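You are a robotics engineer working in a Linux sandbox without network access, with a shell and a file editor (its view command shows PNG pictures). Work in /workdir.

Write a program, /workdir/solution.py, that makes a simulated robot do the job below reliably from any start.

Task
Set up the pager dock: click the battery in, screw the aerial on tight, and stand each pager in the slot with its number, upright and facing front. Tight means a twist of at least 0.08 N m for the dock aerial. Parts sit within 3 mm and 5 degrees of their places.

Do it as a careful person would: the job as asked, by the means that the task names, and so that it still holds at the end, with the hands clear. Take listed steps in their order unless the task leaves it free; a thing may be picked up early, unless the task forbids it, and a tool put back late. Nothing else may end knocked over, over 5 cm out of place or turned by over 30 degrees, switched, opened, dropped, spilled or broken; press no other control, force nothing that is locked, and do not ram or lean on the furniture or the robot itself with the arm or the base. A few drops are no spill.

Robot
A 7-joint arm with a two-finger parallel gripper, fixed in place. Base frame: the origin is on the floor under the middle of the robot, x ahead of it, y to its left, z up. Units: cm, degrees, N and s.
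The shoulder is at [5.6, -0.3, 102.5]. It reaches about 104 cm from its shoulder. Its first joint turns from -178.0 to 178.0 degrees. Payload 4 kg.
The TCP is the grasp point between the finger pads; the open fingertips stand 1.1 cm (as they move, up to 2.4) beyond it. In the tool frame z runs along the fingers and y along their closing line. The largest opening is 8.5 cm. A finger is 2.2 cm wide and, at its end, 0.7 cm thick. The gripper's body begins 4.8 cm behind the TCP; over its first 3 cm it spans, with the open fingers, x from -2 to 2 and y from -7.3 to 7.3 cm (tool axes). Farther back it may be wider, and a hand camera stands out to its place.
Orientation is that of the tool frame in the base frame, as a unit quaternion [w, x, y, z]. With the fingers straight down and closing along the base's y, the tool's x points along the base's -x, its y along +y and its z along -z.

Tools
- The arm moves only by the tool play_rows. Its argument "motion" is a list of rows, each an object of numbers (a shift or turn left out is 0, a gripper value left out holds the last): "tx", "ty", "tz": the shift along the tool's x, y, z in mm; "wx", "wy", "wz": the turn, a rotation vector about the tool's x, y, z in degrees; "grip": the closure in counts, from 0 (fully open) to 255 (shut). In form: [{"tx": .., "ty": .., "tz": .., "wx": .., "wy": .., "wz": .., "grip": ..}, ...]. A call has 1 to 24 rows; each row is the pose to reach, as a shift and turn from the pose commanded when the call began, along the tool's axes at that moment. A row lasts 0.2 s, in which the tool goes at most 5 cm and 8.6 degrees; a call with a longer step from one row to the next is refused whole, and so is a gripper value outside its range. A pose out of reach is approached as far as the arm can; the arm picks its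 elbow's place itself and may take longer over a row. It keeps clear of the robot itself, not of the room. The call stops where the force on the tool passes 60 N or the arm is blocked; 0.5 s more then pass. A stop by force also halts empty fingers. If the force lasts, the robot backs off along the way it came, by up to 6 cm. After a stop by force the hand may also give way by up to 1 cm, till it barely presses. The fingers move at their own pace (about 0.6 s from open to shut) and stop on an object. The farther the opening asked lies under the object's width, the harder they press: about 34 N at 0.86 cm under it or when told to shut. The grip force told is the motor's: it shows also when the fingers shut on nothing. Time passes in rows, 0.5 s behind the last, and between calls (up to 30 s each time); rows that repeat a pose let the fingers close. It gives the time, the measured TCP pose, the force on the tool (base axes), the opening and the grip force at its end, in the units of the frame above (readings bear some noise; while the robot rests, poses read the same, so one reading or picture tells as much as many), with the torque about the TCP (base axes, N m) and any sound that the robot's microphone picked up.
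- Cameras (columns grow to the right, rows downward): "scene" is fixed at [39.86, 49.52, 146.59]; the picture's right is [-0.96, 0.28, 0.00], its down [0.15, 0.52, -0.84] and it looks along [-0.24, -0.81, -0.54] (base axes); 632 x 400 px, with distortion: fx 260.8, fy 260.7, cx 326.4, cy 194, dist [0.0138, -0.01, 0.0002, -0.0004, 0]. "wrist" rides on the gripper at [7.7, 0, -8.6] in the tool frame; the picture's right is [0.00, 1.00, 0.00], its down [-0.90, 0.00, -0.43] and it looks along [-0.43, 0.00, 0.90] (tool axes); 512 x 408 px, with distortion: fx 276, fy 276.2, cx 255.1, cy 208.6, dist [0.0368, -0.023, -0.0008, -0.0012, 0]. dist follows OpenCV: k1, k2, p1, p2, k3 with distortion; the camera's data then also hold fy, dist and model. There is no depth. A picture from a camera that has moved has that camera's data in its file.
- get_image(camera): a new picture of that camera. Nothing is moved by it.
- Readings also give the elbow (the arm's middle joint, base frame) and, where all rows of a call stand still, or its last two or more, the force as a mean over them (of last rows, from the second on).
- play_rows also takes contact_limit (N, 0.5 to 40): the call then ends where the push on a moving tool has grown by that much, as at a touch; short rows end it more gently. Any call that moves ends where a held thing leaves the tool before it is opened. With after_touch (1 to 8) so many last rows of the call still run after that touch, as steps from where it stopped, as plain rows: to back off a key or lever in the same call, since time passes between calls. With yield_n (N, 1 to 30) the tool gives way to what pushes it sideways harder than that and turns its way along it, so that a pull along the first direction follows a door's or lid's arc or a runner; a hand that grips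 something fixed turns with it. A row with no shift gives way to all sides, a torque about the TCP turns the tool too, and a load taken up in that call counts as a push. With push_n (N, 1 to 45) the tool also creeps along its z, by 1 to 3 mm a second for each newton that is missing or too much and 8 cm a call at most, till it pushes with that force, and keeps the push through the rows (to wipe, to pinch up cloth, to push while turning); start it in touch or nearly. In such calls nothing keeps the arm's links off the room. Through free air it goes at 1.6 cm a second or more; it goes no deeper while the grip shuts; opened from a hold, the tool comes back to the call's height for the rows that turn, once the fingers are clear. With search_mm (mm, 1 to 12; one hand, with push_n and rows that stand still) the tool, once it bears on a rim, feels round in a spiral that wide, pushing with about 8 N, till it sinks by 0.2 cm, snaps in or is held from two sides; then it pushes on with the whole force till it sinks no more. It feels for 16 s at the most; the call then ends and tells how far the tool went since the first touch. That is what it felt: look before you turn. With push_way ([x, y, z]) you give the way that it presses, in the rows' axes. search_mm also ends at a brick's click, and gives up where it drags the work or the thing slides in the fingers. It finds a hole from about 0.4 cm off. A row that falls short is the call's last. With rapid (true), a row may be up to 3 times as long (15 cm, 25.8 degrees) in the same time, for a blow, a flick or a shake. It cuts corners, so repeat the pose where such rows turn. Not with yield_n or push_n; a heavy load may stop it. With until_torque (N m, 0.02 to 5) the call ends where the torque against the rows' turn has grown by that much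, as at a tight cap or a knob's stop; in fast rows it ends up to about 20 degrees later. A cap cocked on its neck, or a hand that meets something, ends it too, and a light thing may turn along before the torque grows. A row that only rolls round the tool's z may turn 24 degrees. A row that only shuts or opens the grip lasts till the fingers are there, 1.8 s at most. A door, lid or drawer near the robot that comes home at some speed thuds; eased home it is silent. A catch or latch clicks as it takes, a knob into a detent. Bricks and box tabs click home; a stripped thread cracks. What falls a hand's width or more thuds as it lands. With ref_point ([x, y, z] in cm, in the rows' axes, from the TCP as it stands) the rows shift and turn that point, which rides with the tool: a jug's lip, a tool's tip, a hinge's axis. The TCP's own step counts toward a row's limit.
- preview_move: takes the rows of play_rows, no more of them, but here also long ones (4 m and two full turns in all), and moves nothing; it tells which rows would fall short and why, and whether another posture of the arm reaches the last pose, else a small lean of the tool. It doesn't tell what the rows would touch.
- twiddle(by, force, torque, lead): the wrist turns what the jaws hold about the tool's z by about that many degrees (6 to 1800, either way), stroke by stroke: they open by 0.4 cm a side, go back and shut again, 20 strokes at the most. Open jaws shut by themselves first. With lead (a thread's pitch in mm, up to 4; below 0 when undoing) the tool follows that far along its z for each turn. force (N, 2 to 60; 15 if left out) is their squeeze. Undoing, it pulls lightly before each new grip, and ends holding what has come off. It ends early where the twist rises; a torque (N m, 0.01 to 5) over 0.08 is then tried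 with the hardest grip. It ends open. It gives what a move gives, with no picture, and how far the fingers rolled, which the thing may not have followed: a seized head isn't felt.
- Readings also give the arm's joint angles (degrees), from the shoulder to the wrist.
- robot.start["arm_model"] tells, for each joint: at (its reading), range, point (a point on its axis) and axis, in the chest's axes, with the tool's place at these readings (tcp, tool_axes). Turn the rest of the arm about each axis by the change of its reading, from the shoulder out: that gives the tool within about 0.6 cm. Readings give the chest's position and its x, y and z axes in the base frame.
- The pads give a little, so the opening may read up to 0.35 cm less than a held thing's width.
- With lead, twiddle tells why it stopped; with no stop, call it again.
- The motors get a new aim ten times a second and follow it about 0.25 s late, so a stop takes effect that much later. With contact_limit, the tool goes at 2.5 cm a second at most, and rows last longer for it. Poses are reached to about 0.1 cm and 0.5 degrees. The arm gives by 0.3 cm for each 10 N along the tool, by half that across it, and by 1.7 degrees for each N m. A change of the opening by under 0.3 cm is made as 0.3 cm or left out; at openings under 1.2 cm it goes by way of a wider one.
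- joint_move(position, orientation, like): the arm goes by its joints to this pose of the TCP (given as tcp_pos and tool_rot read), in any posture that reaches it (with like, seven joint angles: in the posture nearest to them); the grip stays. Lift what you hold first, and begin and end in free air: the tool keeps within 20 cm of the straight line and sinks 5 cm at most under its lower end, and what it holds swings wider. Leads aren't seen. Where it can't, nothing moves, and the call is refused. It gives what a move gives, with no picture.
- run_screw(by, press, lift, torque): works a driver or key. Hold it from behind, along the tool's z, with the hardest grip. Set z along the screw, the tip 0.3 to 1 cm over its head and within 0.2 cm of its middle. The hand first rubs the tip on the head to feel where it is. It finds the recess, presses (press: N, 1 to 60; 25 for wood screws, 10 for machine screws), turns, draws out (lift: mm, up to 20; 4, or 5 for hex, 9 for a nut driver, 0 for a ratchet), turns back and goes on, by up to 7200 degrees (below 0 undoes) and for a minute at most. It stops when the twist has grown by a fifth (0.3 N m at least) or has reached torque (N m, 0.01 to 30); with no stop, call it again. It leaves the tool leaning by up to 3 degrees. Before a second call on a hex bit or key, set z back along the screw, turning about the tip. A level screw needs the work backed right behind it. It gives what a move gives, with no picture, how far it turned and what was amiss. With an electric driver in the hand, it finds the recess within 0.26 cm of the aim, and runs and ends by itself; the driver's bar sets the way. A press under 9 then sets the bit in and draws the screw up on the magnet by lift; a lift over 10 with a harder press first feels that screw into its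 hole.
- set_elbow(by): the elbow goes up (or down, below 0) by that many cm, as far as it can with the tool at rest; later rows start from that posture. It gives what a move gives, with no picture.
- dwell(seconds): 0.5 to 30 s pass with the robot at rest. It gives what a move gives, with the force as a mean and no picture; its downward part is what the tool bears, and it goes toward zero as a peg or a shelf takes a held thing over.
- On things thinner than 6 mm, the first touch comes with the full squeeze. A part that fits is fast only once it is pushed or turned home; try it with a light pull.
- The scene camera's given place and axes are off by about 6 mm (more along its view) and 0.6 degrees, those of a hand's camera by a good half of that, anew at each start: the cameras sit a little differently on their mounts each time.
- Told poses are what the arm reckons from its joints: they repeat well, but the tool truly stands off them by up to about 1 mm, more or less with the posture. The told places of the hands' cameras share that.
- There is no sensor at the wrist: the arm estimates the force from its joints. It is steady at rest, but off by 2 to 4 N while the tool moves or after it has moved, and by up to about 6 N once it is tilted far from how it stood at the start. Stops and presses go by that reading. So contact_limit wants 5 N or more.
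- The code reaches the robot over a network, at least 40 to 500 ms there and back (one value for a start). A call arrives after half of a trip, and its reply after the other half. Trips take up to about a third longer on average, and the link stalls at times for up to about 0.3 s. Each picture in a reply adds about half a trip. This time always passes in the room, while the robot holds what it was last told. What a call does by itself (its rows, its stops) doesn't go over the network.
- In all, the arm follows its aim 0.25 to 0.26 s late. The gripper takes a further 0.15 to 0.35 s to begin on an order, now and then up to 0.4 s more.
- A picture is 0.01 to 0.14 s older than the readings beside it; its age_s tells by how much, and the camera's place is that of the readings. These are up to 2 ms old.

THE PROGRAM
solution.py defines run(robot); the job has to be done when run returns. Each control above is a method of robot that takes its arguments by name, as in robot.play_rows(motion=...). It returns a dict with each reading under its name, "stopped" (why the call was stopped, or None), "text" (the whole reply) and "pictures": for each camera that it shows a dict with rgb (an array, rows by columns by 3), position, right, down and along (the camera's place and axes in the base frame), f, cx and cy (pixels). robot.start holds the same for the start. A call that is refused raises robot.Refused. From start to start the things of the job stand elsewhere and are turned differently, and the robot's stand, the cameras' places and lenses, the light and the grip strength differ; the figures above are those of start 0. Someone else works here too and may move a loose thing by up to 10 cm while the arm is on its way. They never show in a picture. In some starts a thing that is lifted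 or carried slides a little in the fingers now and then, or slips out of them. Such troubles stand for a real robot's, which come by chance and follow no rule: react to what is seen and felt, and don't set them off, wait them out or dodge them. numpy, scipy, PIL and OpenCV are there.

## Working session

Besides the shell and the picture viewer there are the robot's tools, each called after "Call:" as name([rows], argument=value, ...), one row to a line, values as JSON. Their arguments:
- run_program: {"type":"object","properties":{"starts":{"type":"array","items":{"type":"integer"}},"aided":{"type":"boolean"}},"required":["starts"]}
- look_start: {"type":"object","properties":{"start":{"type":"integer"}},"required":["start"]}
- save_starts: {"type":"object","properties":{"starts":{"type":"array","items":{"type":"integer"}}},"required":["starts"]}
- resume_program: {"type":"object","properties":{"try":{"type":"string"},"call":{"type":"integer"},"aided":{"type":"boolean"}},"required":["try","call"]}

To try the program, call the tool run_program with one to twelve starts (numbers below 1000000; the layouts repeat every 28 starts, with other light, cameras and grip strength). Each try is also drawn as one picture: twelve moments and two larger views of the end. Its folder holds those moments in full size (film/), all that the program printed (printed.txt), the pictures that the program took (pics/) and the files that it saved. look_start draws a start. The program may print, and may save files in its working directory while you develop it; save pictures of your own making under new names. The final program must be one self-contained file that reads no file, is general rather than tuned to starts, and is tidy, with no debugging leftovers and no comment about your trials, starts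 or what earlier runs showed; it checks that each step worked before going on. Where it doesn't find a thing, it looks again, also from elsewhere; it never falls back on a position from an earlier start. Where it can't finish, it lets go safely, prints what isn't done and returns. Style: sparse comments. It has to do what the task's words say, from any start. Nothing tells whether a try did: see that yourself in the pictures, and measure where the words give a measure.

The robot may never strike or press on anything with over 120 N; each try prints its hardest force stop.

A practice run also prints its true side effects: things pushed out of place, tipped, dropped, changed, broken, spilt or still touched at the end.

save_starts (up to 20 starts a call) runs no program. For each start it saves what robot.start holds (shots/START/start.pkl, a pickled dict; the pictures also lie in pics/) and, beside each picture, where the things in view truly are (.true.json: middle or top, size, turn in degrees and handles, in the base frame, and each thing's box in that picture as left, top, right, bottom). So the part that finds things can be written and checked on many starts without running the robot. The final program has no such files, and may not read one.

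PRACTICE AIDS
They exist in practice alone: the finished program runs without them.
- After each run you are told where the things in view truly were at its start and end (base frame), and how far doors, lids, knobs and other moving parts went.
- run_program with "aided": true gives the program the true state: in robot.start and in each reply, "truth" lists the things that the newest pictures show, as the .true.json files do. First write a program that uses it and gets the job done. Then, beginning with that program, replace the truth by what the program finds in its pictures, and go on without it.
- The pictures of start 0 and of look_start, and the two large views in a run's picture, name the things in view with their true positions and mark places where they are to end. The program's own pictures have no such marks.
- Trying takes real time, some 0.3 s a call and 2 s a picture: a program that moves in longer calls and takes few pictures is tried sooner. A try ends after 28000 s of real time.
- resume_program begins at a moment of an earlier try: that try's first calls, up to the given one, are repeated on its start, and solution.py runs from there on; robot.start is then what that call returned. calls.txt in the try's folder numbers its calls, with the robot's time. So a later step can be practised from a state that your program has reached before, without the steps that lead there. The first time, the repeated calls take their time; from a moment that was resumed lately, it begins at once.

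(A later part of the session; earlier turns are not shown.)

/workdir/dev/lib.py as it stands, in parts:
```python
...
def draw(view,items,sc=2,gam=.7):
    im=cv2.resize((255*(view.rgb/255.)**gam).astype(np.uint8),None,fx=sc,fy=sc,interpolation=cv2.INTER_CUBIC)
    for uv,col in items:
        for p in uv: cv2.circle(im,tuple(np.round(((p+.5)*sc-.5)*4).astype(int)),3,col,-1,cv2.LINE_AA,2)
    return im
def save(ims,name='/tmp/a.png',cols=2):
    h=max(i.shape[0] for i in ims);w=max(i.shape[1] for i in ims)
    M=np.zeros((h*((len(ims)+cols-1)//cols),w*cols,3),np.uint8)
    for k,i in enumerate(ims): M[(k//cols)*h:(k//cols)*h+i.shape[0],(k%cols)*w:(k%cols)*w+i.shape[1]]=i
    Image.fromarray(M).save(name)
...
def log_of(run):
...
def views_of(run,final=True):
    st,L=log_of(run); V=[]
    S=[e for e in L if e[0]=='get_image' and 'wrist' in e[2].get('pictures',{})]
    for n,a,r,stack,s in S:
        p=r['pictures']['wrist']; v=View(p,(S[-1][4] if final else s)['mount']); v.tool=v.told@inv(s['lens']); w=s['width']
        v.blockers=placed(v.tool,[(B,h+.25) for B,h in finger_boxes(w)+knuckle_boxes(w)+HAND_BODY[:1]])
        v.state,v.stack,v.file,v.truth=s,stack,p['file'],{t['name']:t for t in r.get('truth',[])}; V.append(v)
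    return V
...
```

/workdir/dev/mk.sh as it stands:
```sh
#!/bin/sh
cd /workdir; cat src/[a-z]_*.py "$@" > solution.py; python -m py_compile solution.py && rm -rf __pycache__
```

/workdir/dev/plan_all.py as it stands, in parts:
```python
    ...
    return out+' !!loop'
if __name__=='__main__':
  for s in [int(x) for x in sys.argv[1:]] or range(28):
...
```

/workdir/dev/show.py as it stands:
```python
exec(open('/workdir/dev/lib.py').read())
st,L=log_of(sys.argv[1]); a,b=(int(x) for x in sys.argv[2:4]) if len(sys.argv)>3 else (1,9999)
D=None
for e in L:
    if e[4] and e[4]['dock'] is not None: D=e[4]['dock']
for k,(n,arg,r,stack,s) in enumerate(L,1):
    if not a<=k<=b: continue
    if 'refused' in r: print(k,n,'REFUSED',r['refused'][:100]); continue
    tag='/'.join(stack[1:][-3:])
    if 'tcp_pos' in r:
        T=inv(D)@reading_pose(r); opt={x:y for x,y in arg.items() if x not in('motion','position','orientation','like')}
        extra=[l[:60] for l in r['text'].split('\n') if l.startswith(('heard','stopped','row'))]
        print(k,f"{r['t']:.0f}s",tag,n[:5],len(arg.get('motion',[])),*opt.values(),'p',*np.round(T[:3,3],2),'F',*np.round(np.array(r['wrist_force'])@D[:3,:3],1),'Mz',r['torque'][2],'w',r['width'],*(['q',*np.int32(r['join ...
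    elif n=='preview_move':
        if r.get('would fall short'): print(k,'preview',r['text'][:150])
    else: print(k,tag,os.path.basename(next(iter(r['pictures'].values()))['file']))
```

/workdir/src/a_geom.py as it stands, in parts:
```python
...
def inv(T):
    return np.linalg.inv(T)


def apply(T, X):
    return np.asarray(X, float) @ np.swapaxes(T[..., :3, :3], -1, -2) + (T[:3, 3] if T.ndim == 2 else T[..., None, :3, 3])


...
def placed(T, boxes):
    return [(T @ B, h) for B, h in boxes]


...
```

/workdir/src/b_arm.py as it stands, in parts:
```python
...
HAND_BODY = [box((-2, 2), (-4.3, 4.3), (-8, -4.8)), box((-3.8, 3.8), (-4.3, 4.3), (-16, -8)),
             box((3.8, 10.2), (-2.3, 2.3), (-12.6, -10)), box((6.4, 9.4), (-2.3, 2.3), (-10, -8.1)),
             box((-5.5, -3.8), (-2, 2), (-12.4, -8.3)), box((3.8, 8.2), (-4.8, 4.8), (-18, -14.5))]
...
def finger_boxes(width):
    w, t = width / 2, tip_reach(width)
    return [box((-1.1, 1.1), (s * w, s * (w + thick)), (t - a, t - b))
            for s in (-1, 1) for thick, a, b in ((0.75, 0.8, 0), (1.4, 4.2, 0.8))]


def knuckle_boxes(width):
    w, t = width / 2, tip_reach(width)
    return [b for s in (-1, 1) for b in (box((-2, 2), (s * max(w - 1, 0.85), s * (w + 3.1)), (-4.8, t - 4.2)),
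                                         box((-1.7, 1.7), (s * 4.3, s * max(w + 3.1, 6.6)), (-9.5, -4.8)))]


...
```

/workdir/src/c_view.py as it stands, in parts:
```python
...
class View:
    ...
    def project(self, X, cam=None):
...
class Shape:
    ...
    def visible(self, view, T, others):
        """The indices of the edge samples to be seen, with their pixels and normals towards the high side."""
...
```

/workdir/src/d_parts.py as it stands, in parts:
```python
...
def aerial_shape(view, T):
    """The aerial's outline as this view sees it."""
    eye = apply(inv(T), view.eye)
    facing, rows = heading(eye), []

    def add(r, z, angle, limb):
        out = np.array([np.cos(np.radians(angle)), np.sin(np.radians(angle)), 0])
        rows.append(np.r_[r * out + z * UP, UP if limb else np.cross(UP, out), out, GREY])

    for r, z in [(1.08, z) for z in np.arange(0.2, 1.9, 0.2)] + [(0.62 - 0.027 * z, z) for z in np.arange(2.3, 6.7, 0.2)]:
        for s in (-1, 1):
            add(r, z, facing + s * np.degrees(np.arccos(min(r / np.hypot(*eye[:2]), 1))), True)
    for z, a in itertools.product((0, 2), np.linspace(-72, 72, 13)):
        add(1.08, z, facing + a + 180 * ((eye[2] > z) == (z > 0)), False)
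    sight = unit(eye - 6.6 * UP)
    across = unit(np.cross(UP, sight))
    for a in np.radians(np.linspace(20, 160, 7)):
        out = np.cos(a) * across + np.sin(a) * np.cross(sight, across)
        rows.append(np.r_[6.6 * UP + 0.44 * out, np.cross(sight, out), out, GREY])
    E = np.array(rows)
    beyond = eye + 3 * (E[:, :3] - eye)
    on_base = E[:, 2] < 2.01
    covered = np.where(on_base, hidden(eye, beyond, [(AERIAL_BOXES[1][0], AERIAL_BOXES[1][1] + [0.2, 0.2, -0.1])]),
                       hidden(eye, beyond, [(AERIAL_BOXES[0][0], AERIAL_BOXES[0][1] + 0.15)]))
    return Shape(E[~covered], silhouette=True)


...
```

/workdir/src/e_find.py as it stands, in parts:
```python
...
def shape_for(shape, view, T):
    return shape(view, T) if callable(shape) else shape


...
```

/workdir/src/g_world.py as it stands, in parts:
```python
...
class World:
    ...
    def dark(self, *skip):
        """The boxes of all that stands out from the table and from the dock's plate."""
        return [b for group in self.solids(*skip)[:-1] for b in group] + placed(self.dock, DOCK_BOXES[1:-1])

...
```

```bash
cd /workdir && python - <<'E'
def sub(f,a,b):
    s=open(f).read(); assert s.count(a)==1,(f,a,s.count(a)); open(f,'w').write(s.replace(a,b))
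f='src/d_parts.py'
sub(f,'(0.62 - 0.027 * z, z)','(0.635 - 0.027 * z, z)')
sub(f,'np.arange(0.2, 1.9, 0.2)]','np.arange(0.2, 1.5, 0.2)]')
sub(f,'add(1.08, z, facing + a','add(1.07 - 0.03 * z, z, facing + a')
sub(f,'0.44 * out','0.47 * out')
E
dev/mk.sh dev/tail.py
```

```text
(no output)
```

Call:
run_program(starts=[25,1], aided=true)

```text
start 25: the program ran to its end; ended at 2612 s after 1375 calls; force stops 0; side effects: none; picture: runs/017_start25/film.png
truly, at the start (base frame, cm): number six pager middle [53.8, -6.0, 91.6], turned -164.0 degrees; number three pager middle [42.4, -10.3, 91.6], turned -129.0 degrees; number eight pager middle [35.5, -16.8, 91.6], turned -136.0 degrees; number one pager middle [29.7, -20.9, 91.6], turned -134.0 degrees; number four pager middle [26.8, -27.8, 91.6], turned -139.0 degrees; number seven pager middle [19.2, -32.1, 91.6], turned -133.0 degrees; number two pager middle [53.5, -19.9, 91.6], turned -136.0 degrees; number five pager middle [27.6, -42.0, 91.6], turned -140.0 degrees; dock battery middle [38.5, -50.7, 92.0], turned -58.0 degrees; dock aerial middle [57.7, -16.5, 94.4], turned -117.0 degrees; lid middle [61.9, -26.5, 111.9], turned -135.0 degrees; pager dock middle [45.6, -32.9, 93.1], turned -135.0 degrees; water bottle middle [61.9, -26.5, 101.5], turned -135.0 degrees; lid middle [69.8, -18.8, 102.5], turned -135.0 degrees; takeaway cup middle [69.7, -18.7, 96.5], turned -135.0 degrees
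truly, at the end (base frame, cm): number six pager middle [40.0, -32.3, 97.7], turned -135.0 degrees; number three pager middle [42.7, -10.0, 91.6], turned -130.0 degrees; number eight pager middle [40.6, -15.3, 91.6], turned 43.0 degrees; number one pager middle [42.7, -24.8, 97.7], turned -135.0 degrees; number four pager middle [49.9, -32.1, 97.7], turned -135.0 degrees; number seven pager middle [42.4, -34.7, 97.7], turned -135.0 degrees; number two pager middle [45.1, -27.2, 97.7], turned -135.0 degrees; number five pager middle [37.6, -29.9, 97.7], turned -135.0 degrees; dock battery middle [53.0, -36.1, 94.2], turned -135.0 degrees; dock aerial middle [47.1, -42.2, 97.0], turned -97.0 degrees; lid middle [69.8, -18.8, 102.5], turned -135.0 degrees; takeaway cup middle [69.7, -18.7, 96.5], turned -135.0 degrees; lid middle [61.9, -26.5, 111.9], turned -135.0 degrees; water bottle middle [61.9, -26.5, 101.5], turned -135.0 degrees; taped box of rice middle [80.3, -8.1, 93.4], turned -132.0 degrees; pager dock middle [45.6, -32.9, 93.1], turned -135.0 degrees
truly, parts that move: microwave door turns from 0 (shut) to 100 (open) degrees: 0 at the start, 0 to 0 on the way, 0 at the end; power slider slides from 0 (shut) to 12 (open) mm: 12 at the start, 12 to 12 on the way, 12 at the end; print key slides from 0 (shut) to 2 (open) mm: -0 at the start, -0 to -0 on the way, -0 at the end; kitchen scale tare button slides from 0 (shut) to 2 (open) mm: -0 at the start, -0 to -0 on the way, -0 at the end
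Trying again: the battery isn't where it was.
Trying again: no way to the place for the aerial.
Trying again: the arm was stopped on its way.
Trying again: the fingers met something.
Trying again: the fingers met something.
Trying again: the fingers met something.
Trying again: the fingers met something.
Trying again: the fingers met something.
Trying again: the fingers met something.
Trying again: the pager 2 isn't in the fingers.
Trying again: the pager 6 isn't in the fingers.
Trying again: the arm was stopped on its way.
Trying again: the pager 5 doesn't go into its place.
Trying again: the fingers met something.
Trying again: the fingers met something.
Trying again: the fingers met something.
Trying again: the fingers met something.
Trying again: the fingers met something.
Trying again: the fingers met something.
Not done: pager 3, pager 8.
cpu 136

start 1: the program ran to its end; ended at 1570 s after 708 calls; force stops 0; side effects: none; picture: runs/017_start1/film.png
truly, at the start (base frame, cm): number six pager middle [53.2, -10.1, 91.6], turned -156.0 degrees; number three pager middle [39.8, -18.0, 91.6], turned -128.0 degrees; number eight pager middle [36.1, -25.6, 91.6], turned -132.0 degrees; number one pager middle [30.0, -28.7, 91.6], turned -133.0 degrees; number four pager middle [24.9, -34.9, 91.6], turned -141.0 degrees; number seven pager middle [17.9, -40.0, 91.6], turned -144.0 degrees; number two pager middle [52.9, -27.3, 91.6], turned -136.0 degrees; number five pager middle [31.1, -52.7, 91.6], turned -153.0 degrees; dock battery middle [41.6, -57.8, 92.0], turned -19.0 degrees; dock aerial middle [59.9, -18.2, 91.8], turned 73.0 degrees; pager dock middle [45.6, -39.9, 93.1], turned -135.0 degrees
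truly, at the end (base frame, cm): number six pager middle [40.2, -40.3, 97.7], turned -135.0 degrees; number three pager middle [47.7, -37.6, 97.7], turned -135.0 degrees; number eight pager middle [45.0, -45.1, 97.7], turned -135.0 degrees; number one pager middle [42.8, -32.8, 97.7], turned -135.0 degrees; number four pager middle [50.1, -39.9, 97.7], turned -135.0 degrees; number seven pager middle [42.6, -42.7, 97.7], turned -135.0 degrees; number two pager middle [45.3, -35.2, 97.7], turned -135.0 degrees; number five pager middle [37.8, -37.8, 97.7], turned -135.0 degrees; dock battery middle [53.3, -44.0, 94.2], turned -135.0 degrees; dock aerial middle [47.4, -50.2, 97.1], turned -165.0 degrees; pager dock middle [45.8, -40.8, 93.1], turned -135.0 degrees; lid middle [61.9, -33.6, 111.9], turned -135.0 degrees; water bottle middle [61.9, -33.6, 101.5], turned -135.0 degrees; rubber stamp middle [59.4, -48.1, 94.8], turned -135.0 degrees; lid middle [69.8, -25.9, 102.5], turned -135.0 degrees; takeaway cup middle [69.7, -25.8, 96.5], turned -135.0 degrees
truly, parts that move: microwave door turns from 0 (shut) to 100 (open) degrees: 0 at the start, 0 to 0 on the way, 0 at the end; paper lid turns from 0 (shut) to 100 (open) degrees: -0 at the start, -0 to -0 on the way, -0 at the end; ink pad lid turns from 0 (shut) to 180 (open) degrees: 180 at the start, 180 to 180 on the way, 180 at the end; power slider slides from 0 (shut) to 12 (open) mm: 12 at the start, 12 to 12 on the way, 12 at the end; print key slides from 0 (shut) to 2 (open) mm: -0 at the start, -0 to -0 on the way, -0 at the end
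Trying again: the aerial doesn't go into its place.
The dock is set up.
cpu 70
```

```bash
cd /workdir && cut -c1-120 runs/017_start1/log.txt | grep -v "sight.* 1.0$" | head -120
```

```text
27 move battery True [[0.2, -0.0, -1.0], [-0.2, 0.0, 2.3]]
31 sight [-0.07  0.07  0.17] 0.89
33 sight [0.04 0.01 0.13] 0.99
37 hold [-0.08 -0.03  0.09  0.04 -0.46 -0.09] 1.0 2.8
41 hold [-0.02 -0.02 -0.01 -0.03 -0.32 -0.14] 1.0 0.7
43 hold [-0.03 -0.02 -0.02 -0.05 -0.4  -0.18] 1.0 0.7
44 touch (0, 0) 0.67
46 in 0.05
51 dock [-0.01  0.1   0.12] 0.69
51 seat battery [ 0.01 -0.02  0.04 -0.07  0.42  0.  ] 1.0
51 move aerial False [[0.0, 0.9, 0.3], [0.0, -2.0, 0.7]]
56 sight [-0.08  0.03 -0.03] 0.95
58 sight [-0.05  0.    0.02] 0.82
62 hold [ 0.01 -0.16 -0.03  0.03  0.25 -0.  ] 1.0 1.8
65 hold [ 0.01 -0.16 -0.04  0.04  0.27 -0.  ] 0.82 1.9
69 move aerial False [[0.0, 0.9, -0.5], [0.0, -2.0, 2.4]]
73 sight [0.05 0.04 0.08] 0.68
75 sight [-0.05 -0.03  0.05] 0.69
79 hold [ 0.01  0.25 -0.26  0.52  0.46 -0.  ] 1.0 2.5
83 hold [-0.04 -0.23 -0.48  1.16  0.21  0.01] 0.86 14.4
87 move aerial True [[-0.1, 0.2, -1.0], [0.2, -0.3, 2.9]]
94 sight [-0.01 -0.03  0.  ] 0.71
98 hold [ 0.01 -0.01  0.07  0.04  0.18 -0.  ] 1.0 2.1
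102 hold [ 0.01 -0.01  0.07  0.14  0.27 -0.  ] 0.84 2.2
104 hold [ 0.12 -0.2   0.8   0.03  0.15  0.  ] 1.0 23.5
107 hold [ 0.   -0.03  0.09  0.11 -0.04  0.  ] 1.0 3.2
110 hold [-0.   -0.    0.03  0.06 -0.02  0.  ] 1.0 0.9
113 touch (0, 0) 1.2
115 hold [-0.16  0.21  0.07  7.24  3.71 -0.01] 0.92 13.2
117 hold blind
118 touch (0, 0) 1.01
120 hold blind
122 touch (0, 0.13) 1.02
124 hold blind
126 touch (0, -0.13) 1.43
128 hold [-0.01 -0.01  0.02  0.19 -0.22 -0.  ] 0.9 1.6
130 touch (0.12, 0) 1.44
132 hold [ 0.07 -0.23 -0.2  -6.66 -4.5   0.08] 0.83 18.7
134 hold blind
135 touch (-0.12, 0) 0.91
135 in 0.91
140 dock [-0.08  0.03  0.14] 0.82
140 seat aerial [-0.    0.   -0.06 -0.07 -0.29  0.  ] 0.18
143 dock [-0.03 -0.04  0.05] 0.82
143 seat aerial [ 0.    0.   -0.11 -0.04  0.02  0.  ] 0.09
146 dock [ 0.12  0.09 -0.3 ] 0.75
146 seat aerial [-0.   -0.01 -0.11  0.11 -0.01 -0.  ] 0.1
149 dock [-0.05 -0.08  0.32] 0.71
149 seat aerial [ 0.01  0.    0.48  0.72  0.39 -0.  ] 0.23
155 move aerial False [[0.0, 0.9, 0.3], [0.0, -2.0, 0.7]]
158 sight [-0.01  0.02 -0.01] 0.71
160 sight [-0.01  0.    0.03] 0.65
164 hold [-0.03 -0.21 -0.04  0.17  0.   -0.  ] 1.0 2.3
167 hold [-0.   -0.22 -0.04  0.14  0.06  0.  ] 0.93 2.5
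171 move aerial False [[0.0, 0.8, -0.6], [0.0, -2.0, 2.5]]
174 sight [ 0.31  0.01 -0.21] 0.79
176 sight [ 0.08  0.01 -0.12] 0.8
180 hold [ 0.03 -0.21 -0.   -1.35  0.18 -0.  ] 0.96 3.9
183 hold [-0.02 -0.03  0.02 -0.25  0.1  -0.  ] 0.89 0.5
187 move aerial True [[-0.1, 0.2, -1.0], [0.2, -0.3, 2.9]]
191 sight [-0.12 -0.06  0.  ] 0.98
193 sight [0. 0. 0.] 0.83
197 hold [ 0.01 -0.04  0.13 -0.02  0.14 -0.  ] 1.0 3.7
200 hold [ 0.28 -0.48  0.14 -0.27 -0.15 -0.  ] 0.99 18.7
203 hold [ 0.    0.01  0.01 -0.02  0.03  0.  ] 1.0 0.4
204 touch (0, 0) 0.75
206 hold [ 0.    0.01  0.01 -0.02  0.03  0.  ] 1.0 0.3
207 touch (0, 0) 0.74
209 hold [ 0.    0.01  0.01 -0.    0.02  0.  ] 1.0 0.2
211 touch (0, 0.13) 0.74
213 hold [ 0.    0.01  0.01 -0.01  0.03  0.  ] 1.0 0.3
215 touch (0, -0.13) 0.73
217 hold [ 0.    0.01 -0.   -0.    0.01  0.  ] 1.0 0.3
219 touch (0.12, 0) 0.72
221 hold [ 0.    0.01  0.    0.02 -0.01  0.  ] 1.0 0.2
223 touch (-0.12, 0) 0.72
225 hold [0.   0.01 0.   0.   0.01 0.  ] 1.0 0.3
227 touch (0, 0.26) 0.75
229 hold [ 0.    0.01  0.    0.01 -0.01  0.  ] 1.0 0.1
231 touch (0, -0.26) 0.72
233 hold [ 0.    0.01  0.    0.02 -0.02  0.  ] 1.0 0.2
235 touch (0.18, 0.18) 0.73
237 hold [ 0.    0.01 -0.    0.02 -0.02  0.  ] 1.0 0.2
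239 touch (-0.18, -0.18) 0.74
241 hold blind
243 touch (0.18, -0.18) 0.73
245 hold [ 0.    0.01  0.    0.02 -0.01  0.  ] 1.0 0.2
247 touch (-0.18, 0.18) 0.74
249 hold blind
251 touch (0, 0) 0.72
252 TROUBLE the aerial doesn't go into its place
262 dock [ 0.06  0.03 -0.03] 0.78
262 seat aerial [-0.    0.   -0.06 -0.03 -0.01 -0.  ] 0.11
265 dock [-0.11 -0.05  0.01] 0.77
265 seat aerial [ 0.    0.   -0.09 -0.03  0.01 -0.  ] 0.08
268 dock [ 0.11  0.12 -0.27] 0.7
268 seat aerial [-0.   -0.01 -0.07  0.04 -0.05 -0.  ] 0.1
271 dock [-0.07 -0.08  0.16] 0.68
271 seat aerial [-0.    0.    0.49 -0.02  0.   -0.  ] 0.12
277 move aerial True [[-0.2, 0.1, -1.0], [0.3, -0.2, 2.9]]
288 hold [ 0.01 -0.02  0.1   0.04  0.17  0.  ] 0.95 2.8
292 hold [-0.    0.   -0.    0.04  0.09 -0.  ] 0.82 0.1
294 hold [ 0.21 -0.11  0.78 -0.09  0.18  0.  ] 1.0 23.3
297 hold [ 0.02 -0.02  0.08  0.13  0.03  0.  ] 1.0 3.0
300 hold [-0.    0.01 -0.01 -0.03  0.02 -0.  ] 1.0 0.6
303 touch (0, 0) 0.91
305 hold [ 0.07 -0.04  0.24  0.03  0.11  0.  ] 0.98 8.7
308 hold blind
310 touch (0, 0) 1.13
312 hold blind
314 touch (0, 0.13) 1.55
316 hold blind
318 touch (0, -0.13) 1.15
318 in 1.15
323 dock [-0.05  0.12  0.42] 0.79
323 seat aerial [ 0.   -0.    0.01 -0.92  0.15 -0.  ] 1.0
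460 twists [ 0.02 -0.1  -0.02 -0.05  0.   -0.03 -0.09 -0.12 -0.02 -0.06 -0.05 -0.08 -0.02 -0.02 -0.11 -0.07 -0.07 -0.1  
461 move pager 4 True [[0.0, -0.4, -0.9], [0.0, 1.9, 1.9]]
472 hold [ 0.05 -0.07  0.04 -0.51 -0.   -0.11] 1.0 1.9
475 hold [ 0.05 -0.11  0.02 -0.63 -0.09 -0.15] 0.98 2.0
```

```bash
cd /workdir && cut -c1-120 runs/017_start25/log.txt | grep -v "sight.* 1.0$" | awk '!/hold/ || $NF>2.2' | head -110
```

```text
36 move battery True [[0.0, 0.0, -1.0], [0.0, 0.0, 1.8]]
39 sight [-0.14  0.04  0.08] 0.99
41 sight [ 0. -0. -0.] 0.0
41 TROUBLE the battery isn't where it was
46 dock [ 0.    0.05 -0.13] 0.77
46 seat battery [ 0.   -0.01 -0.8  -0.05 -0.17  0.  ] 0.41
49 dock [-0.05  0.03  0.08] 0.79
49 seat battery [-0.   -0.01 -0.72  0.03  0.14 -0.  ] 0.54
53 dock [ 0.1  -0.05 -0.1 ] 0.73
53 seat battery [ 0.   -0.01 -0.81 -0.01 -0.05 -0.  ] 0.55
56 dock [-0.03  0.01  0.12] 0.7
56 seat battery [-0.   -0.01 -0.45  0.07  0.1  -0.  ] 0.38
62 move battery True [[0.0, 0.0, -1.0], [0.0, 0.0, 2.1]]
78 touch (0, 0) 0.6
80 in -0.03
85 dock [ 0.04 -0.03 -0.07] 0.65
85 seat battery [ 0.01 -0.01 -0.07 -0.05  0.18 -0.  ] 1.0
85 move aerial True [[0.1, -0.2, -1.0], [-0.2, 0.3, 2.9]]
91 sight [-0.05 -0.01  0.  ] 0.86
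97 TROUBLE no way to the place for the aerial
108 dock [-0.08 -0.02  0.01] 0.78
108 seat aerial [-0.   -0.01 -0.03  0.1  -0.07 -0.  ] 0.11
111 dock [ 0.03 -0.02  0.1 ] 0.73
111 seat aerial [-0.    0.   -0.11 -0.   -0.06 -0.  ] 0.1
114 dock [-0.03 -0.01 -0.06] 0.69
114 seat aerial [-0.    0.   -0.19 -0.01  0.01  0.  ] 0.1
117 dock [ 0.04  0.09 -0.03] 0.6
117 seat aerial [ 0.01  0.01  0.21 -0.1   0.06 -0.  ] 0.11
123 move aerial True [[0.2, -0.4, -0.9], [-0.3, 0.6, 3.0]]
130 sight [ 0.03 -0.01  0.  ] 0.69
134 hold [-0.02  0.06  0.05 -0.24 -0.17  0.  ] 0.9 2.8
138 hold [-0.04  0.05  0.04 -0.11  0.06 -0.  ] 1.0 2.3
141 touch (0, 0) 0.17
141 in 0.17
146 dock [0.04 0.01 0.02] 0.76
146 seat aerial [-0.    0.   -0.05 -1.2   0.21  0.  ] 1.0
283 twists [ 0.14  0.07  0.07  0.02  0.01  0.06  0.03  0.08  0.02  0.01  0.01 -0.03  0.02  0.06  0.03  0.05  0.13  0.14 
284 move pager 4 True [[0.0, -0.5, -0.9], [0.0, 2.0, 1.9]]
301 touch (0, 0) -0.04
301 in -0.04
306 dock [ 0.01  0.   -0.03] 0.76
306 seat pager 4 [-0.    0.03 -0.   -0.26 -0.05  0.  ] 1.0
306 move pager 8 True [[0.0, -0.4, -0.9], [0.0, 3.4, 1.9]]
318 TROUBLE the arm was stopped on its way
322 dock [-0.01  0.   -0.  ] 0.83
322 seat pager 8 [ 0.01  0.    0.14  0.51 -0.02 -0.  ] 0.22
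325 dock [ 0.02 -0.03 -0.02] 0.83
325 seat pager 8 [-0.    0.01  1.42  0.05 -0.1   0.  ] 0.26
328 dock [ 0.06 -0.01 -0.24] 0.68
328 seat pager 8 [-0.02  0.03  1.31 -0.96 -0.86 -0.  ] 0.15
331 dock [-0.07  0.03  0.32] 0.69
331 seat pager 8 [-0.12 -0.02 -1.1  -0.04 -6.48  0.  ] 0.28
410 move pager 3 True [[0.0, -0.5, -0.9], [0.0, 3.5, 1.9]]
417 TROUBLE the fingers met something
422 dock [ 0.02  0.04 -0.06] 0.84
422 seat pager 3 [-0.01 -0.01  1.   -3.25 -0.97  0.  ] 0.23
425 dock [-0.03 -0.03  0.04] 0.81
425 seat pager 3 [ 0.01  0.02  2.    0.38  0.06 -0.  ] 0.16
428 dock [ 0.08 -0.04 -0.14] 0.8
428 seat pager 3 [-0.    0.03  1.95  2.17  0.37  0.  ] 0.18
431 dock [-0.09  0.03  0.03] 0.71
431 seat pager 3 [ 0.03  0.05 -0.18 -4.05  2.1  -0.  ] 0.23
437 move pager 3 True [[0.0, -0.6, -0.8], [0.0, 2.1, 1.9]]
444 TROUBLE the fingers met something
449 dock [ 0.04 -0.04  0.05] 0.76
449 seat pager 3 [-0.01  0.02  0.47  5.33 -0.25  0.  ] 0.35
452 dock [-0.02  0.05  0.1 ] 0.8
452 seat pager 3 [-0.01  0.01  1.19  1.42 -0.09  0.  ] 0.16
455 dock [ 0.07 -0.04 -0.19] 0.79
455 seat pager 3 [-0.    0.01  2.01  2.47  0.25  0.  ] 0.18
458 dock [-0.11  0.05  0.02] 0.7
458 seat pager 3 [ 0.03  0.02 -0.09 -3.61  2.35  0.  ] 0.24
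464 move pager 3 True [[0.0, -0.5, -0.9], [0.0, 3.5, 1.9]]
471 TROUBLE the fingers met something
476 dock [ 0.04 -0.01  0.06] 0.84
476 seat pager 3 [-0.01  0.02  0.44  5.69  0.03  0.  ] 0.34
479 dock [ 0.03 -0.01  0.09] 0.83
479 seat pager 3 [-0.    0.01  2.08  0.3  -0.31 -0.  ] 0.14
482 dock [ 0.06 -0.01 -0.2 ] 0.82
482 seat pager 3 [ 0.    0.    2.07  2.2   0.38 -0.  ] 0.18
485 dock [-0.12  0.02  0.06] 0.74
485 seat pager 3 [ 0.02  0.02 -0.35 -4.53  2.17 -0.  ] 0.21
491 move pager 3 True [[0.0, -0.6, -0.8], [0.0, 2.1, 1.9]]
498 TROUBLE the fingers met something
503 dock [ 0.04 -0.05  0.05] 0.75
503 seat pager 3 [-0.02  0.    0.52  5.33 -0.02 -0.  ] 0.34
506 dock [-0.02  0.06  0.05] 0.82
506 seat pager 3 [-0.    0.01  1.98  1.46 -0.41  0.  ] 0.14
509 dock [ 0.09 -0.05 -0.15] 0.8
509 seat pager 3 [ 0.01 -0.    2.08  2.06  0.6   0.  ] 0.18
512 dock [-0.1   0.04  0.04] 0.72
512 seat pager 3 [ 0.03  0.   -0.11 -4.3   2.1   0.  ] 0.22
518 move pager 3 False [[0.0, 0.0, -1.0], [0.0, 0.0, 1.7]]
525 TROUBLE the fingers met something
529 dock [ 0.03 -0.01  0.04] 0.83
529 seat pager 3 [-0.    0.01  0.39  4.79 -0.39  0.  ] 0.27
532 dock [0.   0.01 0.09] 0.81
532 seat pager 3 [-0.    0.02  2.    0.52 -0.38  0.  ] 0.15
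535 dock [ 0.07 -0.03 -0.18] 0.81
535 seat pager 3 [ 0.    0.03  1.99  2.1   0.59 -0.  ] 0.19
538 dock [-0.11 -0.01  0.09] 0.74
538 seat pager 3 [ 0.02  0.04 -0.19 -4.07  2.22 -0.  ] 0.24
544 move pager 3 False [[0.0, 0.0, -1.0], [0.0, 0.0, 1.7]]
550 TROUBLE the fingers met something
555 dock [ 0.07 -0.01  0.04] 0.75
555 seat pager 3 [-0.01  0.01  0.51  5.51  0.23 -0.  ] 0.3
558 dock [-0.06  0.05  0.03] 0.81
558 seat pager 3 [-0.    0.02  1.98  0.87 -0.5  -0.  ] 0.14
561 dock [ 0.07 -0.03 -0.16] 0.81
561 seat pager 3 [0.   0.03 1.97 2.11 0.53 0.  ] 0.19
```

```bash
cd /workdir && cat > dev/holds.py <<'E'
exec(open('/workdir/dev/lib.py').read())
np.set_printoptions(suppress=True,linewidth=200,precision=2)
def world_of(v):
    w=World(0); s=v.state; w.dock,w.table=s['dock'],s['table']
    for p in w.parts: p.T=s['parts'][p.name]
    return w
def views_by_call(run):
    st,L=log_of(run); V=views_of(run,False); ks=[k for k,e in enumerate(L,1) if e[0]=='get_image']
    for v in V: v.blockers=placed(v.tool,[(B,h+.2) for B,h in finger_boxes(v.state['width'])+knuckle_boxes(v.state['width'])+HAND_BODY[:1]])
    return dict(zip(ks,V))
if __name__=='__main__':
    V=views_by_call(sys.argv[1]); ims=[]
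    for k in map(int,sys.argv[2:]):
        v=V[k]; s=v.state; w=world_of(v); p=next(p for p in w.parts if p.name==s['held']); T=v.tool@inv(s['hold'])
        sh=shape_for(p.shape,v,T); i,uv,nn=sh.visible(v,T,w.dark(p))
        im=draw(v,[(v.project(apply(T,sh.edges[:,:3])),(255,0,0)),(uv,(0,255,0))],2,.5)[816-480:,512-170:512+170].copy()
        cv2.putText(im,str(k),(5,25),0,.8,(255,255,0),2); ims.append(im)
    save(ims,cols=4)
E
python dev/holds.py 017_start1 79 83 102 104 197 200 292 294
```

```text
(no output)
```

View /tmp/a.png

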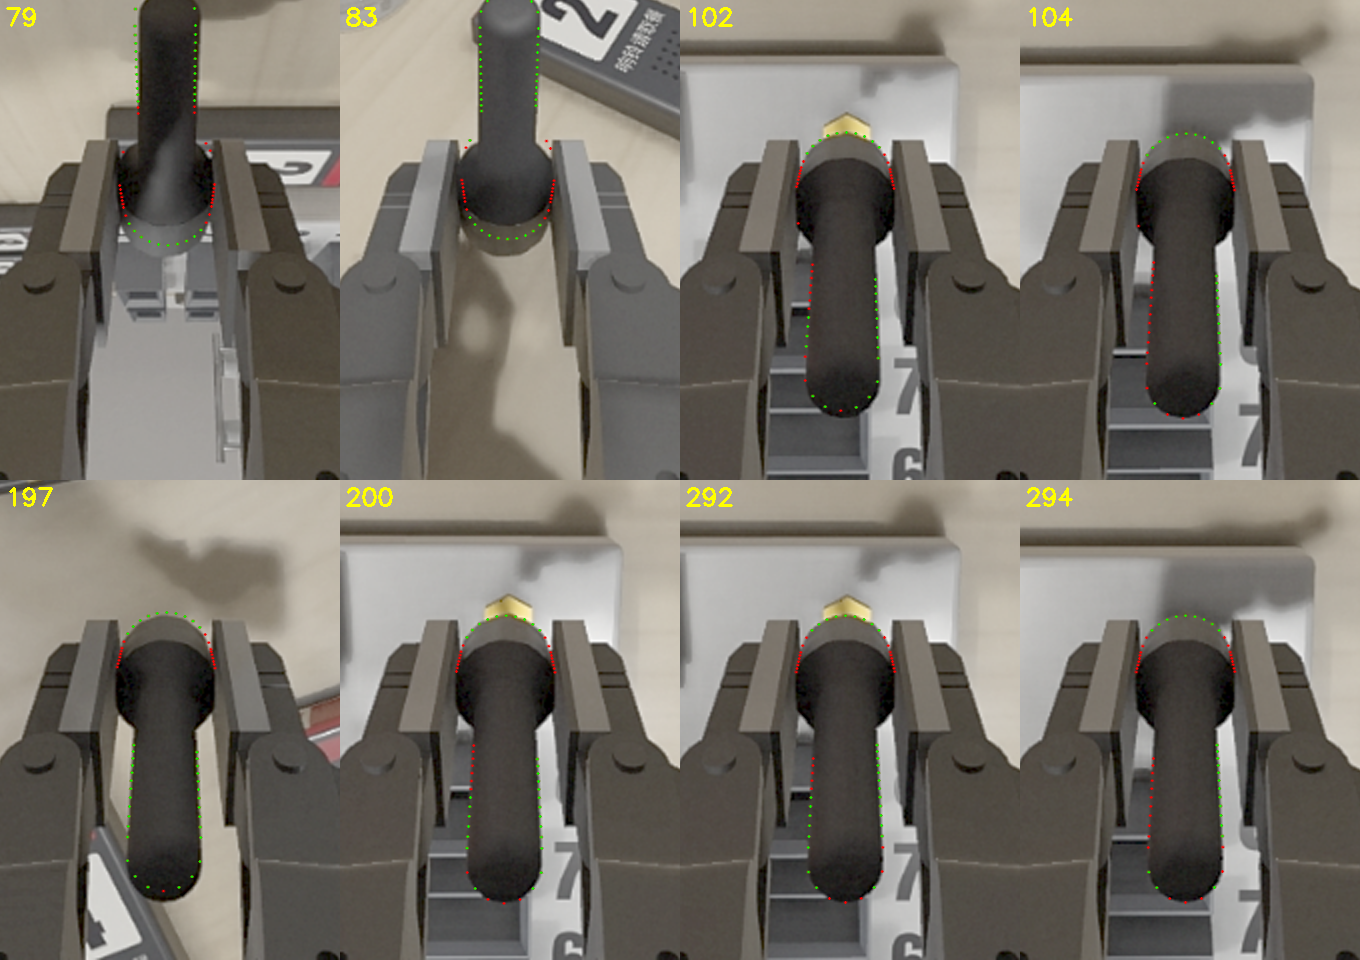

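```bash
cd /workdir && grep -h "twists\|heard" -A1 runs/017_start1/log.txt runs/017_start25/log.txt | cut -c1-200; python dev/show.py 017_start1 324 340 q| cut -c1-170; python dev/show.py 017_start25 36 42 q | cut -c1-200;  python dev/show.py 017_start25 86 100 q | cut -c1-260; python dev/show.py 017_start25 307 320 q | cut -c1-260; python dev/show.py 017_start25 411 418 q | cut -c1-260
```

```text
460 twists [ 0.02 -0.1  -0.02 -0.05  0.   -0.03 -0.09 -0.12 -0.02 -0.06 -0.05 -0.08 -0.02 -0.02 -0.11 -0.07 -0.07 -0.1  -0.05 -0.08 -0.11 -0.02]
461 move pager 4 True [[0.0, -0.4, -0.9], [0.0, 1.9, 1.9]]
--
283 twists [ 0.14  0.07  0.07  0.02  0.01  0.06  0.03  0.08  0.02  0.01  0.01 -0.03  0.02  0.06  0.03  0.05  0.13  0.14  0.    0.08  0.26  0.21]
284 move pager 4 True [[0.0, -0.5, -0.9], [0.0, 2.0, 1.9]]
324 674s by_joints/follow/glide play_ 2 p 2.13 -8.27 16.9 F 0.2 2.9 -1.2 Mz -0.03 w 3.74 q -55 0 -4 115 -10 21 14
325 678s <genexpr>/by_joints/swing_to joint 0 p 4.94 6.46 16.86 F -0.2 0.2 0.5 Mz 0.02 w 3.74 q -54 46 -1 31 -7 96 52
326 680s by_joints/follow/glide play_ 2 p 4.92 6.46 12.9 F 0.1 0.7 0.6 Mz -0.01 w 3.74 q -54 44 -1 41 -7 87 53
327 686s come_down/lower/glide play_ 24 8 p 4.97 6.54 6.91 F -0.4 0.8 1.2 Mz -0.04 w 3.74 q -54 45 -1 51 -7 77 55
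328 688s come_down/lower/glide play_ 4 8 p 4.95 6.5 5.87 F -0.6 1.7 1.3 Mz 0.02 w 3.74 q -54 45 -1 53 -7 75 55
329 689s fit_part/tighten/glide play_ 1 p 4.95 6.5 5.93 F -0.6 1.7 1.4 Mz 0.02 w 3.74 q -54 45 -1 53 -7 75 55
330 690s fit_part/tighten/grip play_ 1 p 4.93 6.48 5.93 F -0.5 1.9 1.0 Mz 0.09 w 2.18 q -54 45 -1 53 -7 75 55
331 692s fit_part/tighten/glide play_ 4 p 4.92 6.46 5.92 F 0.2 2.2 1.4 Mz 0.07 w 2.18 q -49 42 6 58 -8 69 26
332 694s fit_part/tighten/glide play_ 4 p 4.9 6.47 5.9 F 2.4 3.3 1.8 Mz -0.02 w 2.18 q -42 42 15 60 -9 68 -4
333 696s fit_part/tighten/glide play_ 4 p 4.88 6.47 5.89 F 4.2 0.6 3.0 Mz 0.01 w 2.18 q -36 45 24 56 -11 73 -33
334 698s fit_part/tighten/grip play_ 1 p 4.68 6.53 5.89 F 0.5 1.2 2.2 Mz -0.1 w 3.0 q -36 45 24 56 -11 73 -33
335 701s fit_part/tighten/glide play_ 13 p 4.73 6.47 5.82 F 0.2 0.8 -0.3 Mz -0.06 w 3.0 q -55 45 -2 53 -6 74 55
336 703s fit_part/tighten/grip play_ 1 p 4.83 6.55 5.84 F 1.1 2.7 -0.3 Mz -0.11 w 2.15 q -55 45 -2 53 -7 75 55
337 705s fit_part/tighten/glide play_ 4 p 4.89 6.6 5.83 F 0.2 5.6 0.7 Mz -0.04 w 2.15 q -49 42 6 58 -8 69 26
338 707s fit_part/tighten/glide play_ 4 p 4.92 6.58 5.81 F 1.5 4.2 0.6 Mz -0.18 w 2.15 q -42 42 15 59 -9 69 -4
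339 709s fit_part/tighten/glide play_ 4 p 4.95 6.53 5.8 F 6.2 5.2 0.6 Mz -0.08 w 2.15 q -36 45 24 56 -11 73 -34
340 711s fit_part/tighten/grip play_ 1 p 4.96 6.56 5.8 F 0.6 1.7 0.5 Mz -0.08 w 3.07 q -36 45 24 56 -11 73 -34
36 search/look_at/look 044_wrist.png
37 64s pick/reach_for/grip play_ 1 p -10.78 -23.3 14.7 F -0.5 -4.7 -0.1 Mz 0.24 w 7.0 q 16 12 0 104 33 87 -130
38 76s <genexpr>/by_joints/swing_to joint 0 p 17.69 7.65 9.95 F -0.0 -2.1 0.2 Mz 0.01 w 7.0 q -53 43 10 49 -7 88 93
39 pick/sight/look 049_wrist.png
40 81s come_down/lower/glide play_ 20 8 p 17.61 7.47 5.08 F 0.4 -2.7 1.0 Mz 0.22 w 7.0 q -52 44 12 56 -8 79 94
41 pick/sight/look 051_wrist.png
42 84s withdraw/rise/glide play_ 12 p 17.63 7.46 17.07 F -0.1 -2.9 0.8 Mz -0.12 w 7.0 q -53 44 12 34 -8 101 92
86 156s pick/reach_for/grip play_ 1 p -6.55 -2.86 16.98 F 0.2 -1.3 0.1 Mz 0.01 w 2.87 q -14 13 1 92 30 60 -134
87 170s <genexpr>/by_joints/swing_to joint 0 p -20.29 -3.36 13.93 F -0.6 -4.4 1.2 Mz 0.07 w 2.87 q -11 24 0 76 12 69 127
88 171s by_joints/follow/glide play_ 2 p -20.23 -3.35 9.92 F -1.1 -1.1 0.6 Mz 0.14 w 2.87 q -11 26 0 81 12 62 126
89 pick/sight/look 110_wrist.png
90 176s come_down/lower/glide play_ 20 8 p -20.22 -3.39 5.07 F 0.8 -3.4 1.2 Mz 0.28 w 2.87 q -11 28 0 87 13 55 124
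91 pick/sight/look 112_wrist.png
92 179s come_down/lower/glide play_ 9 8 p -20.2 -3.42 2.93 F 0.3 -3.7 1.5 Mz 0.19 w 2.87 q -11 29 0 89 14 51 123
93 180s fetch/pick/grip play_ 1 p -20.2 -3.43 2.92 F 0.4 -4.0 1.6 Mz 0.19 w 2.21 q -11 29 0 89 14 51 123
94 181s pick/rise/glide play_ 4 p -20.13 -3.42 6.45 F -0.1 -3.8 0.6 Mz 0.09 w 2.21 q -11 27 0 85 13 57 124
95 pick/check_hold/look 117_wrist.png
96 preview would fall short: row 3, 4, 5 (row 3: joint 6, 7 at its end (1 is at the shoulder); short by 10.8 cm and 40.0 degrees; another posture of the arm reac
97 preview would fall short: row 3, 4 (row 3: joint 6, 7 at its end (1 is at the shoulder); short by 10.8 cm and 40.0 degrees; another posture of the arm reaches
99 186s by_rows/follow/glide play_ 3 p -20.21 -3.37 6.94 F 0.1 -3.9 -0.4 Mz 0.01 w 2.21 q -11 27 0 85 13 58 124
100 191s withdraw/lower/glide play_ 22 7 p -20.22 -3.39 2.92 F 1.4 -1.3 3.5 Mz 0.17 w 2.21 q -10 29 1 89 13 51 123
307 583s pick/reach_for/grip play_ 1 p -1.75 -9.95 14.63 F -0.3 -3.4 1.1 Mz -0.03 w 5.61 q -25 -7 2 127 32 22 -43
308 584s by_joints/follow/glide play_ 1 p -1.75 -9.95 14.63 F -0.5 -3.3 1.2 Mz -0.05 w 5.61 q -25 -7 2 127 32 22 -43
309 589s <genexpr>/by_joints/swing_to joint 0 p -4.13 -15.16 9.62 F -2.6 -1.8 0.5 Mz 0.12 w 5.61 q -35 29 0 80 -4 94 -10
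310 pick/sight/look 352_wrist.png
311 594s come_down/lower/glide play_ 20 8 p -4.16 -15.22 4.83 F 1.8 -2.8 0.5 Mz 0.05 w 5.61 q -35 31 0 85 -4 87 -9
312 pick/sight/look 354_wrist.png
313 596s come_down/lower/glide play_ 9 8 p -4.19 -15.21 2.67 F -0.4 -2.7 0.7 Mz 0.2 w 5.61 q -35 33 0 87 -4 83 -9
314 598s fetch/pick/grip play_ 1 p -4.19 -15.2 2.68 F -0.2 -2.6 0.6 Mz 0.18 w 4.49 q -35 33 0 87 -4 83 -9
315 600s pick/rise/glide play_ 4 p -4.19 -15.18 6.16 F 0.8 -0.0 -0.2 Mz -0.2 w 4.49 q -35 30 0 84 -4 89 -9
316 pick/check_hold/look 358_wrist.png
318 605s by_rows/follow/glide play_ 23 p -2.89 -12.5 16.24 F 1.2 -2.2 -0.8 Mz -0.01 w 2.61 q -76 43 -87 77 36 103 -50 heard: thud stopped in row 9: the held thing left the tool; the commande
319 607s place/withdraw/grip play_ 1 p -2.85 -12.49 16.26 F 1.1 -2.1 -0.5 Mz 0.0 w 8.51 q -76 43 -87 77 36 103 -50
320 608s by_joints/follow/glide play_ 1 p -2.85 -12.49 16.25 F 1.0 -2.0 -0.4 Mz -0.01 w 8.51 q -76 43 -87 77 36 103 -50
411 748s pick/reach_for/grip play_ 1 p 22.1 -8.33 16.08 F 1.8 -3.4 1.6 Mz 0.13 w 6.01 q -82 5 1 105 -32 50 1
412 748s by_joints/follow/glide play_ 1 p 22.1 -8.33 16.08 F 2.0 -3.5 1.4 Mz 0.14 w 6.01 q -82 5 1 105 -32 50 1
413 752s <genexpr>/by_joints/swing_to joint 0 p -14.31 -14.81 9.64 F 1.9 -0.1 1.6 Mz -0.19 w 6.01 q -23 37 0 68 -8 102 -16
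414 pick/sight/look 460_wrist.png
415 757s come_down/lower/glide play_ 20 8 p -14.35 -14.87 4.87 F 2.0 -1.0 0.6 Mz 0.0 w 6.01 q -23 39 0 73 -8 95 -15
416 pick/sight/look 463_wrist.png
417 759s come_down/lower/glide play_ 9 8 p -14.39 -14.87 3.7 F 0.4 -1.2 2.5 Mz 0.01 w 6.01 q -23 40 0 74 -8 94 -15 stopped in row 8: the force on the tool changed by as much a
418 763s withdraw/rise/glide play_ 14 p -14.37 -14.88 17.04 F -0.4 -0.6 0.8 Mz -0.27 w 6.01 q -23 35 0 58 -9 114 -18
```

```bash
cd /workdir && cut -c1-120 runs/017_start25/log.txt | grep -v "sight\| dock " | awk '!/hold/ || $NF>2.2' | awk '!/ seat / || $NF>0.5' | awk '$1>560' | head -70; echo; cut -c1-120 runs/017_start1/log.txt | grep -v "sight\| dock " | awk '!/hold/ || $NF>2.2' | awk '$1>460'
```

```text
570 move pager 7 False [[0.0, 0.0, -1.0], [0.0, -2.5, 1.7]]
587 move pager 7 True [[0.0, -0.6, -0.8], [0.0, 2.1, 1.9]]
606 touch (0, 0) 0.04
606 in 0.04
611 seat pager 7 [-0.04  0.04 -0.02 -0.53 -0.15 -0.  ] 1.0
611 move pager 2 False [[0.0, 0.3, -1.0], [0.0, 2.2, 1.9]]
621 hold [ 0.02  0.01 -0.2   3.2  -0.02  0.06] 0.98 4.7
633 move pager 2 True [[0.0, -0.8, -0.6], [0.0, 2.4, 1.6]]
642 TROUBLE the pager 2 isn't in the fingers
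662 move pager 2 True [[0.0, -0.6, -0.8], [0.0, 2.2, 1.9]]
680 touch (0, 0) -0.03
680 in -0.03
685 seat pager 2 [-0.02  0.04 -0.04 -0.33 -0.28  0.  ] 1.0
685 move pager 6 False [[0.0, 0.0, -1.0], [0.0, 0.0, 1.7]]
702 move pager 6 True [[0.0, -0.6, -0.8], [0.0, 2.2, 1.9]]
710 TROUBLE the pager 6 isn't in the fingers
731 move pager 6 True [[0.0, -0.6, -0.8], [0.0, 2.2, 1.9]]
741 hold [0.05 0.1  0.04 0.91 0.06 0.05] 1.0 2.6
748 touch (0, 0) 0.54
751 in 0.54
755 seat pager 6 [-0.03  0.03 -0.12 -0.19 -0.2  -0.  ] 1.0
755 move pager 1 False [[0.0, 0.0, -1.0], [0.0, 0.0, 1.7]]
772 move pager 1 True [[0.0, -0.8, -0.6], [0.0, 2.4, 1.6]]
787 touch (0, 0) -0.05
787 in -0.05
792 seat pager 1 [-0.03  0.04 -0.13 -0.12 -0.41 -0.  ] 0.97
792 move pager 5 False [[0.0, 0.0, -1.0], [0.0, 0.0, 1.7]]
803 TROUBLE the arm was stopped on its way
825 move pager 5 False [[0.0, 0.0, -1.0], [0.0, 0.0, 1.7]]
841 move pager 5 True [[0.0, -0.8, -0.6], [0.0, 3.9, 1.6]]
857 touch (0, 0) 2.15
860 touch (0, 0) 2.17
864 touch (0, 0.13) 2.16
868 touch (0, -0.13) 2.16
872 touch (0.12, 0) 2.19
876 touch (-0.12, 0) 2.15
880 touch (0, 0.26) 2.18
884 touch (0, -0.26) 2.0
888 touch (0.18, 0.18) 2.17
892 touch (-0.18, -0.18) 2.15
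896 touch (0.18, -0.18) 2.14
900 touch (-0.18, 0.18) 2.16
904 touch (0, 0) 2.17
905 TROUBLE the pager 5 doesn't go into its place
945 move pager 5 True [[0.0, -0.6, -0.8], [0.0, 3.7, 1.9]]
962 touch (0, 0) 0.08
962 in 0.08
967 seat pager 5 [-0.02  0.06 -0.04 -0.29 -0.19  0.  ] 1.0
970 seat battery [ 0.04 -0.   -0.4  -0.02  1.12 -0.  ] 1.0
970 seat aerial [ 0.06 -0.02 -0.62  0.37  0.92 -0.  ] 0.82
970 seat pager 4 [-0.07 -0.04 -0.42 -0.9  -0.56 -0.  ] 1.0
970 seat pager 7 [-0.   -0.01 -0.42  0.93  0.4  -0.  ] 1.0
970 seat pager 2 [-0.11 -0.07 -0.67 -0.5  -2.08 -0.  ] 0.83
970 seat pager 6 [ 0.   -0.02 -0.68  1.32  0.32 -0.  ] 0.79
970 seat pager 1 [-0.03 -0.06 -0.06  3.54 -1.48 -0.  ] 0.57
970 seat pager 5 [ 0.05 -0.05 -0.35 -0.51 -0.89 -0.  ] 0.63
976 seat pager 1 [-0.    0.03 -0.15 -0.6   0.74  0.  ] 0.73
1092 move pager 3 False [[0.0, -0.4, -0.9], [0.0, 1.9, 1.9]]
1098 TROUBLE the fingers met something
1119 move pager 3 False [[0.0, -0.4, -0.9], [0.0, 1.9, 1.9]]
1126 TROUBLE the fingers met something
1147 move pager 3 False [[0.0, -0.4, -0.9], [0.0, 1.9, 1.9]]
1154 TROUBLE the fingers met something
1174 move pager 3 False [[0.0, -0.4, -0.9], [0.0, 1.9, 1.9]]
1181 TROUBLE the fingers met something
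1202 move pager 3 False [[0.0, -0.4, -0.9], [0.0, 1.9, 1.9]]
1208 TROUBLE the fingers met something
1229 move pager 3 False [[0.0, -0.4, -0.9], [0.0, 1.9, 1.9]]
1235 TROUBLE the fingers met something
1259 seat battery [ 0.04  0.   -0.02  0.04  0.53 -0.  ] 1.0

461 move pager 4 True [[0.0, -0.4, -0.9], [0.0, 1.9, 1.9]]
478 touch (0, 0) 2.25
481 touch (0, 0) 2.23
485 touch (0, 0.13) 2.15
489 touch (0, -0.13) 2.24
493 touch (0.12, 0) 2.23
497 touch (-0.12, 0) 2.23
501 touch (0, 0.26) 1.96
506 touch (0, -0.26) 2.24
510 touch (0.18, 0.18) 1.89
511 in 0.04
516 seat pager 4 [-0.03  0.02 -0.06 -0.37 -0.12 -0.  ] 1.0
516 move pager 8 True [[0.0, -0.4, -0.9], [0.0, 3.4, 1.9]]
531 touch (0, 0) 0.11
531 in 0.11
536 seat pager 8 [ 0.03  0.03 -0.01 -0.16  0.27 -0.  ] 1.0
536 move pager 3 True [[0.0, -0.4, -0.9], [0.0, 1.9, 1.9]]
545 hold [-0.03 -0.06  0.07 -0.67 -0.14  0.13] 1.0 2.3
551 touch (0, 0) -0.07
551 in -0.07
555 seat pager 3 [-0.02  0.04  0.01 -0.25 -0.04  0.  ] 1.0
555 move pager 7 True [[0.0, -0.4, -0.9], [0.0, 1.9, 1.9]]
570 touch (0, 0) 0.04
570 in 0.04
575 seat pager 7 [-0.01  0.04 -0.06 -0.26  0.04  0.  ] 1.0
575 move pager 2 False [[0.0, 0.3, -1.0], [0.0, -0.3, 1.9]]
591 move pager 2 True [[0.0, -0.5, -0.9], [0.0, 2.0, 1.9]]
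606 touch (0, 0) -0.0
606 in -0.0
611 seat pager 2 [ 0.02  0.05 -0.06 -0.27  0.02  0.  ] 1.0
611 move pager 6 True [[0.0, -0.5, -0.9], [0.0, 2.0, 1.9]]
627 touch (0, 0) -0.17
627 in -0.17
632 seat pager 6 [ 0.02  0.04 -0.13 -0.25  0.65  0.  ] 1.0
632 move pager 1 True [[0.0, -0.6, -0.8], [0.0, 0.8, 1.9]]
651 touch (0, 0) -0.06
651 in -0.06
656 seat pager 1 [ 0.02  0.06 -0.07  0.05  0.07 -0.  ] 0.98
656 move pager 5 False [[0.0, 0.0, -1.0], [0.0, 0.0, 1.7]]
672 move pager 5 True [[0.0, -0.6, -0.8], [0.0, 2.1, 1.9]]
688 touch (0, 0) 0.04
688 in 0.04
693 seat pager 5 [-0.03  0.03 -0.15 -0.26  0.07  0.  ] 1.0
696 seat battery [ 0.03 -0.   -0.34 -0.02  0.58 -0.  ] 1.0
696 seat aerial [ 0.01 -0.01 -0.45  0.65  1.07  0.  ] 1.0
696 seat pager 4 [-0.03 -0.01 -0.31  0.4  -0.72 -0.  ] 1.0
696 seat pager 8 [ 0.03 -0.01 -0.33 -0.04  1.25 -0.  ] 1.0
696 seat pager 3 [-0.06 -0.03 -0.28  0.89 -0.68  0.  ] 1.0
696 seat pager 7 [ 0.02 -0.02 -0.41  0.67  1.08 -0.  ] 1.0
696 seat pager 2 [-0.06 -0.06 -0.63 -0.51 -0.58 -0.  ] 0.87
696 seat pager 6 [ 0.09 -0.06 -0.68 -0.51  1.3  -0.  ] 0.84
696 seat pager 1 [-0.06 -0.08 -0.2   1.89  0.64 -0.  ] 0.73
696 seat pager 5 [ 0.01 -0.04 -0.13  0.39 -0.54 -0.  ] 0.47
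703 seat pager 5 [ 0.01 -0.02 -0.16  1.42  1.21 -0.  ] 0.32
707 seat pager 5 [-0.01  0.01  0.   -0.22 -0.56  0.  ] 0.91
```

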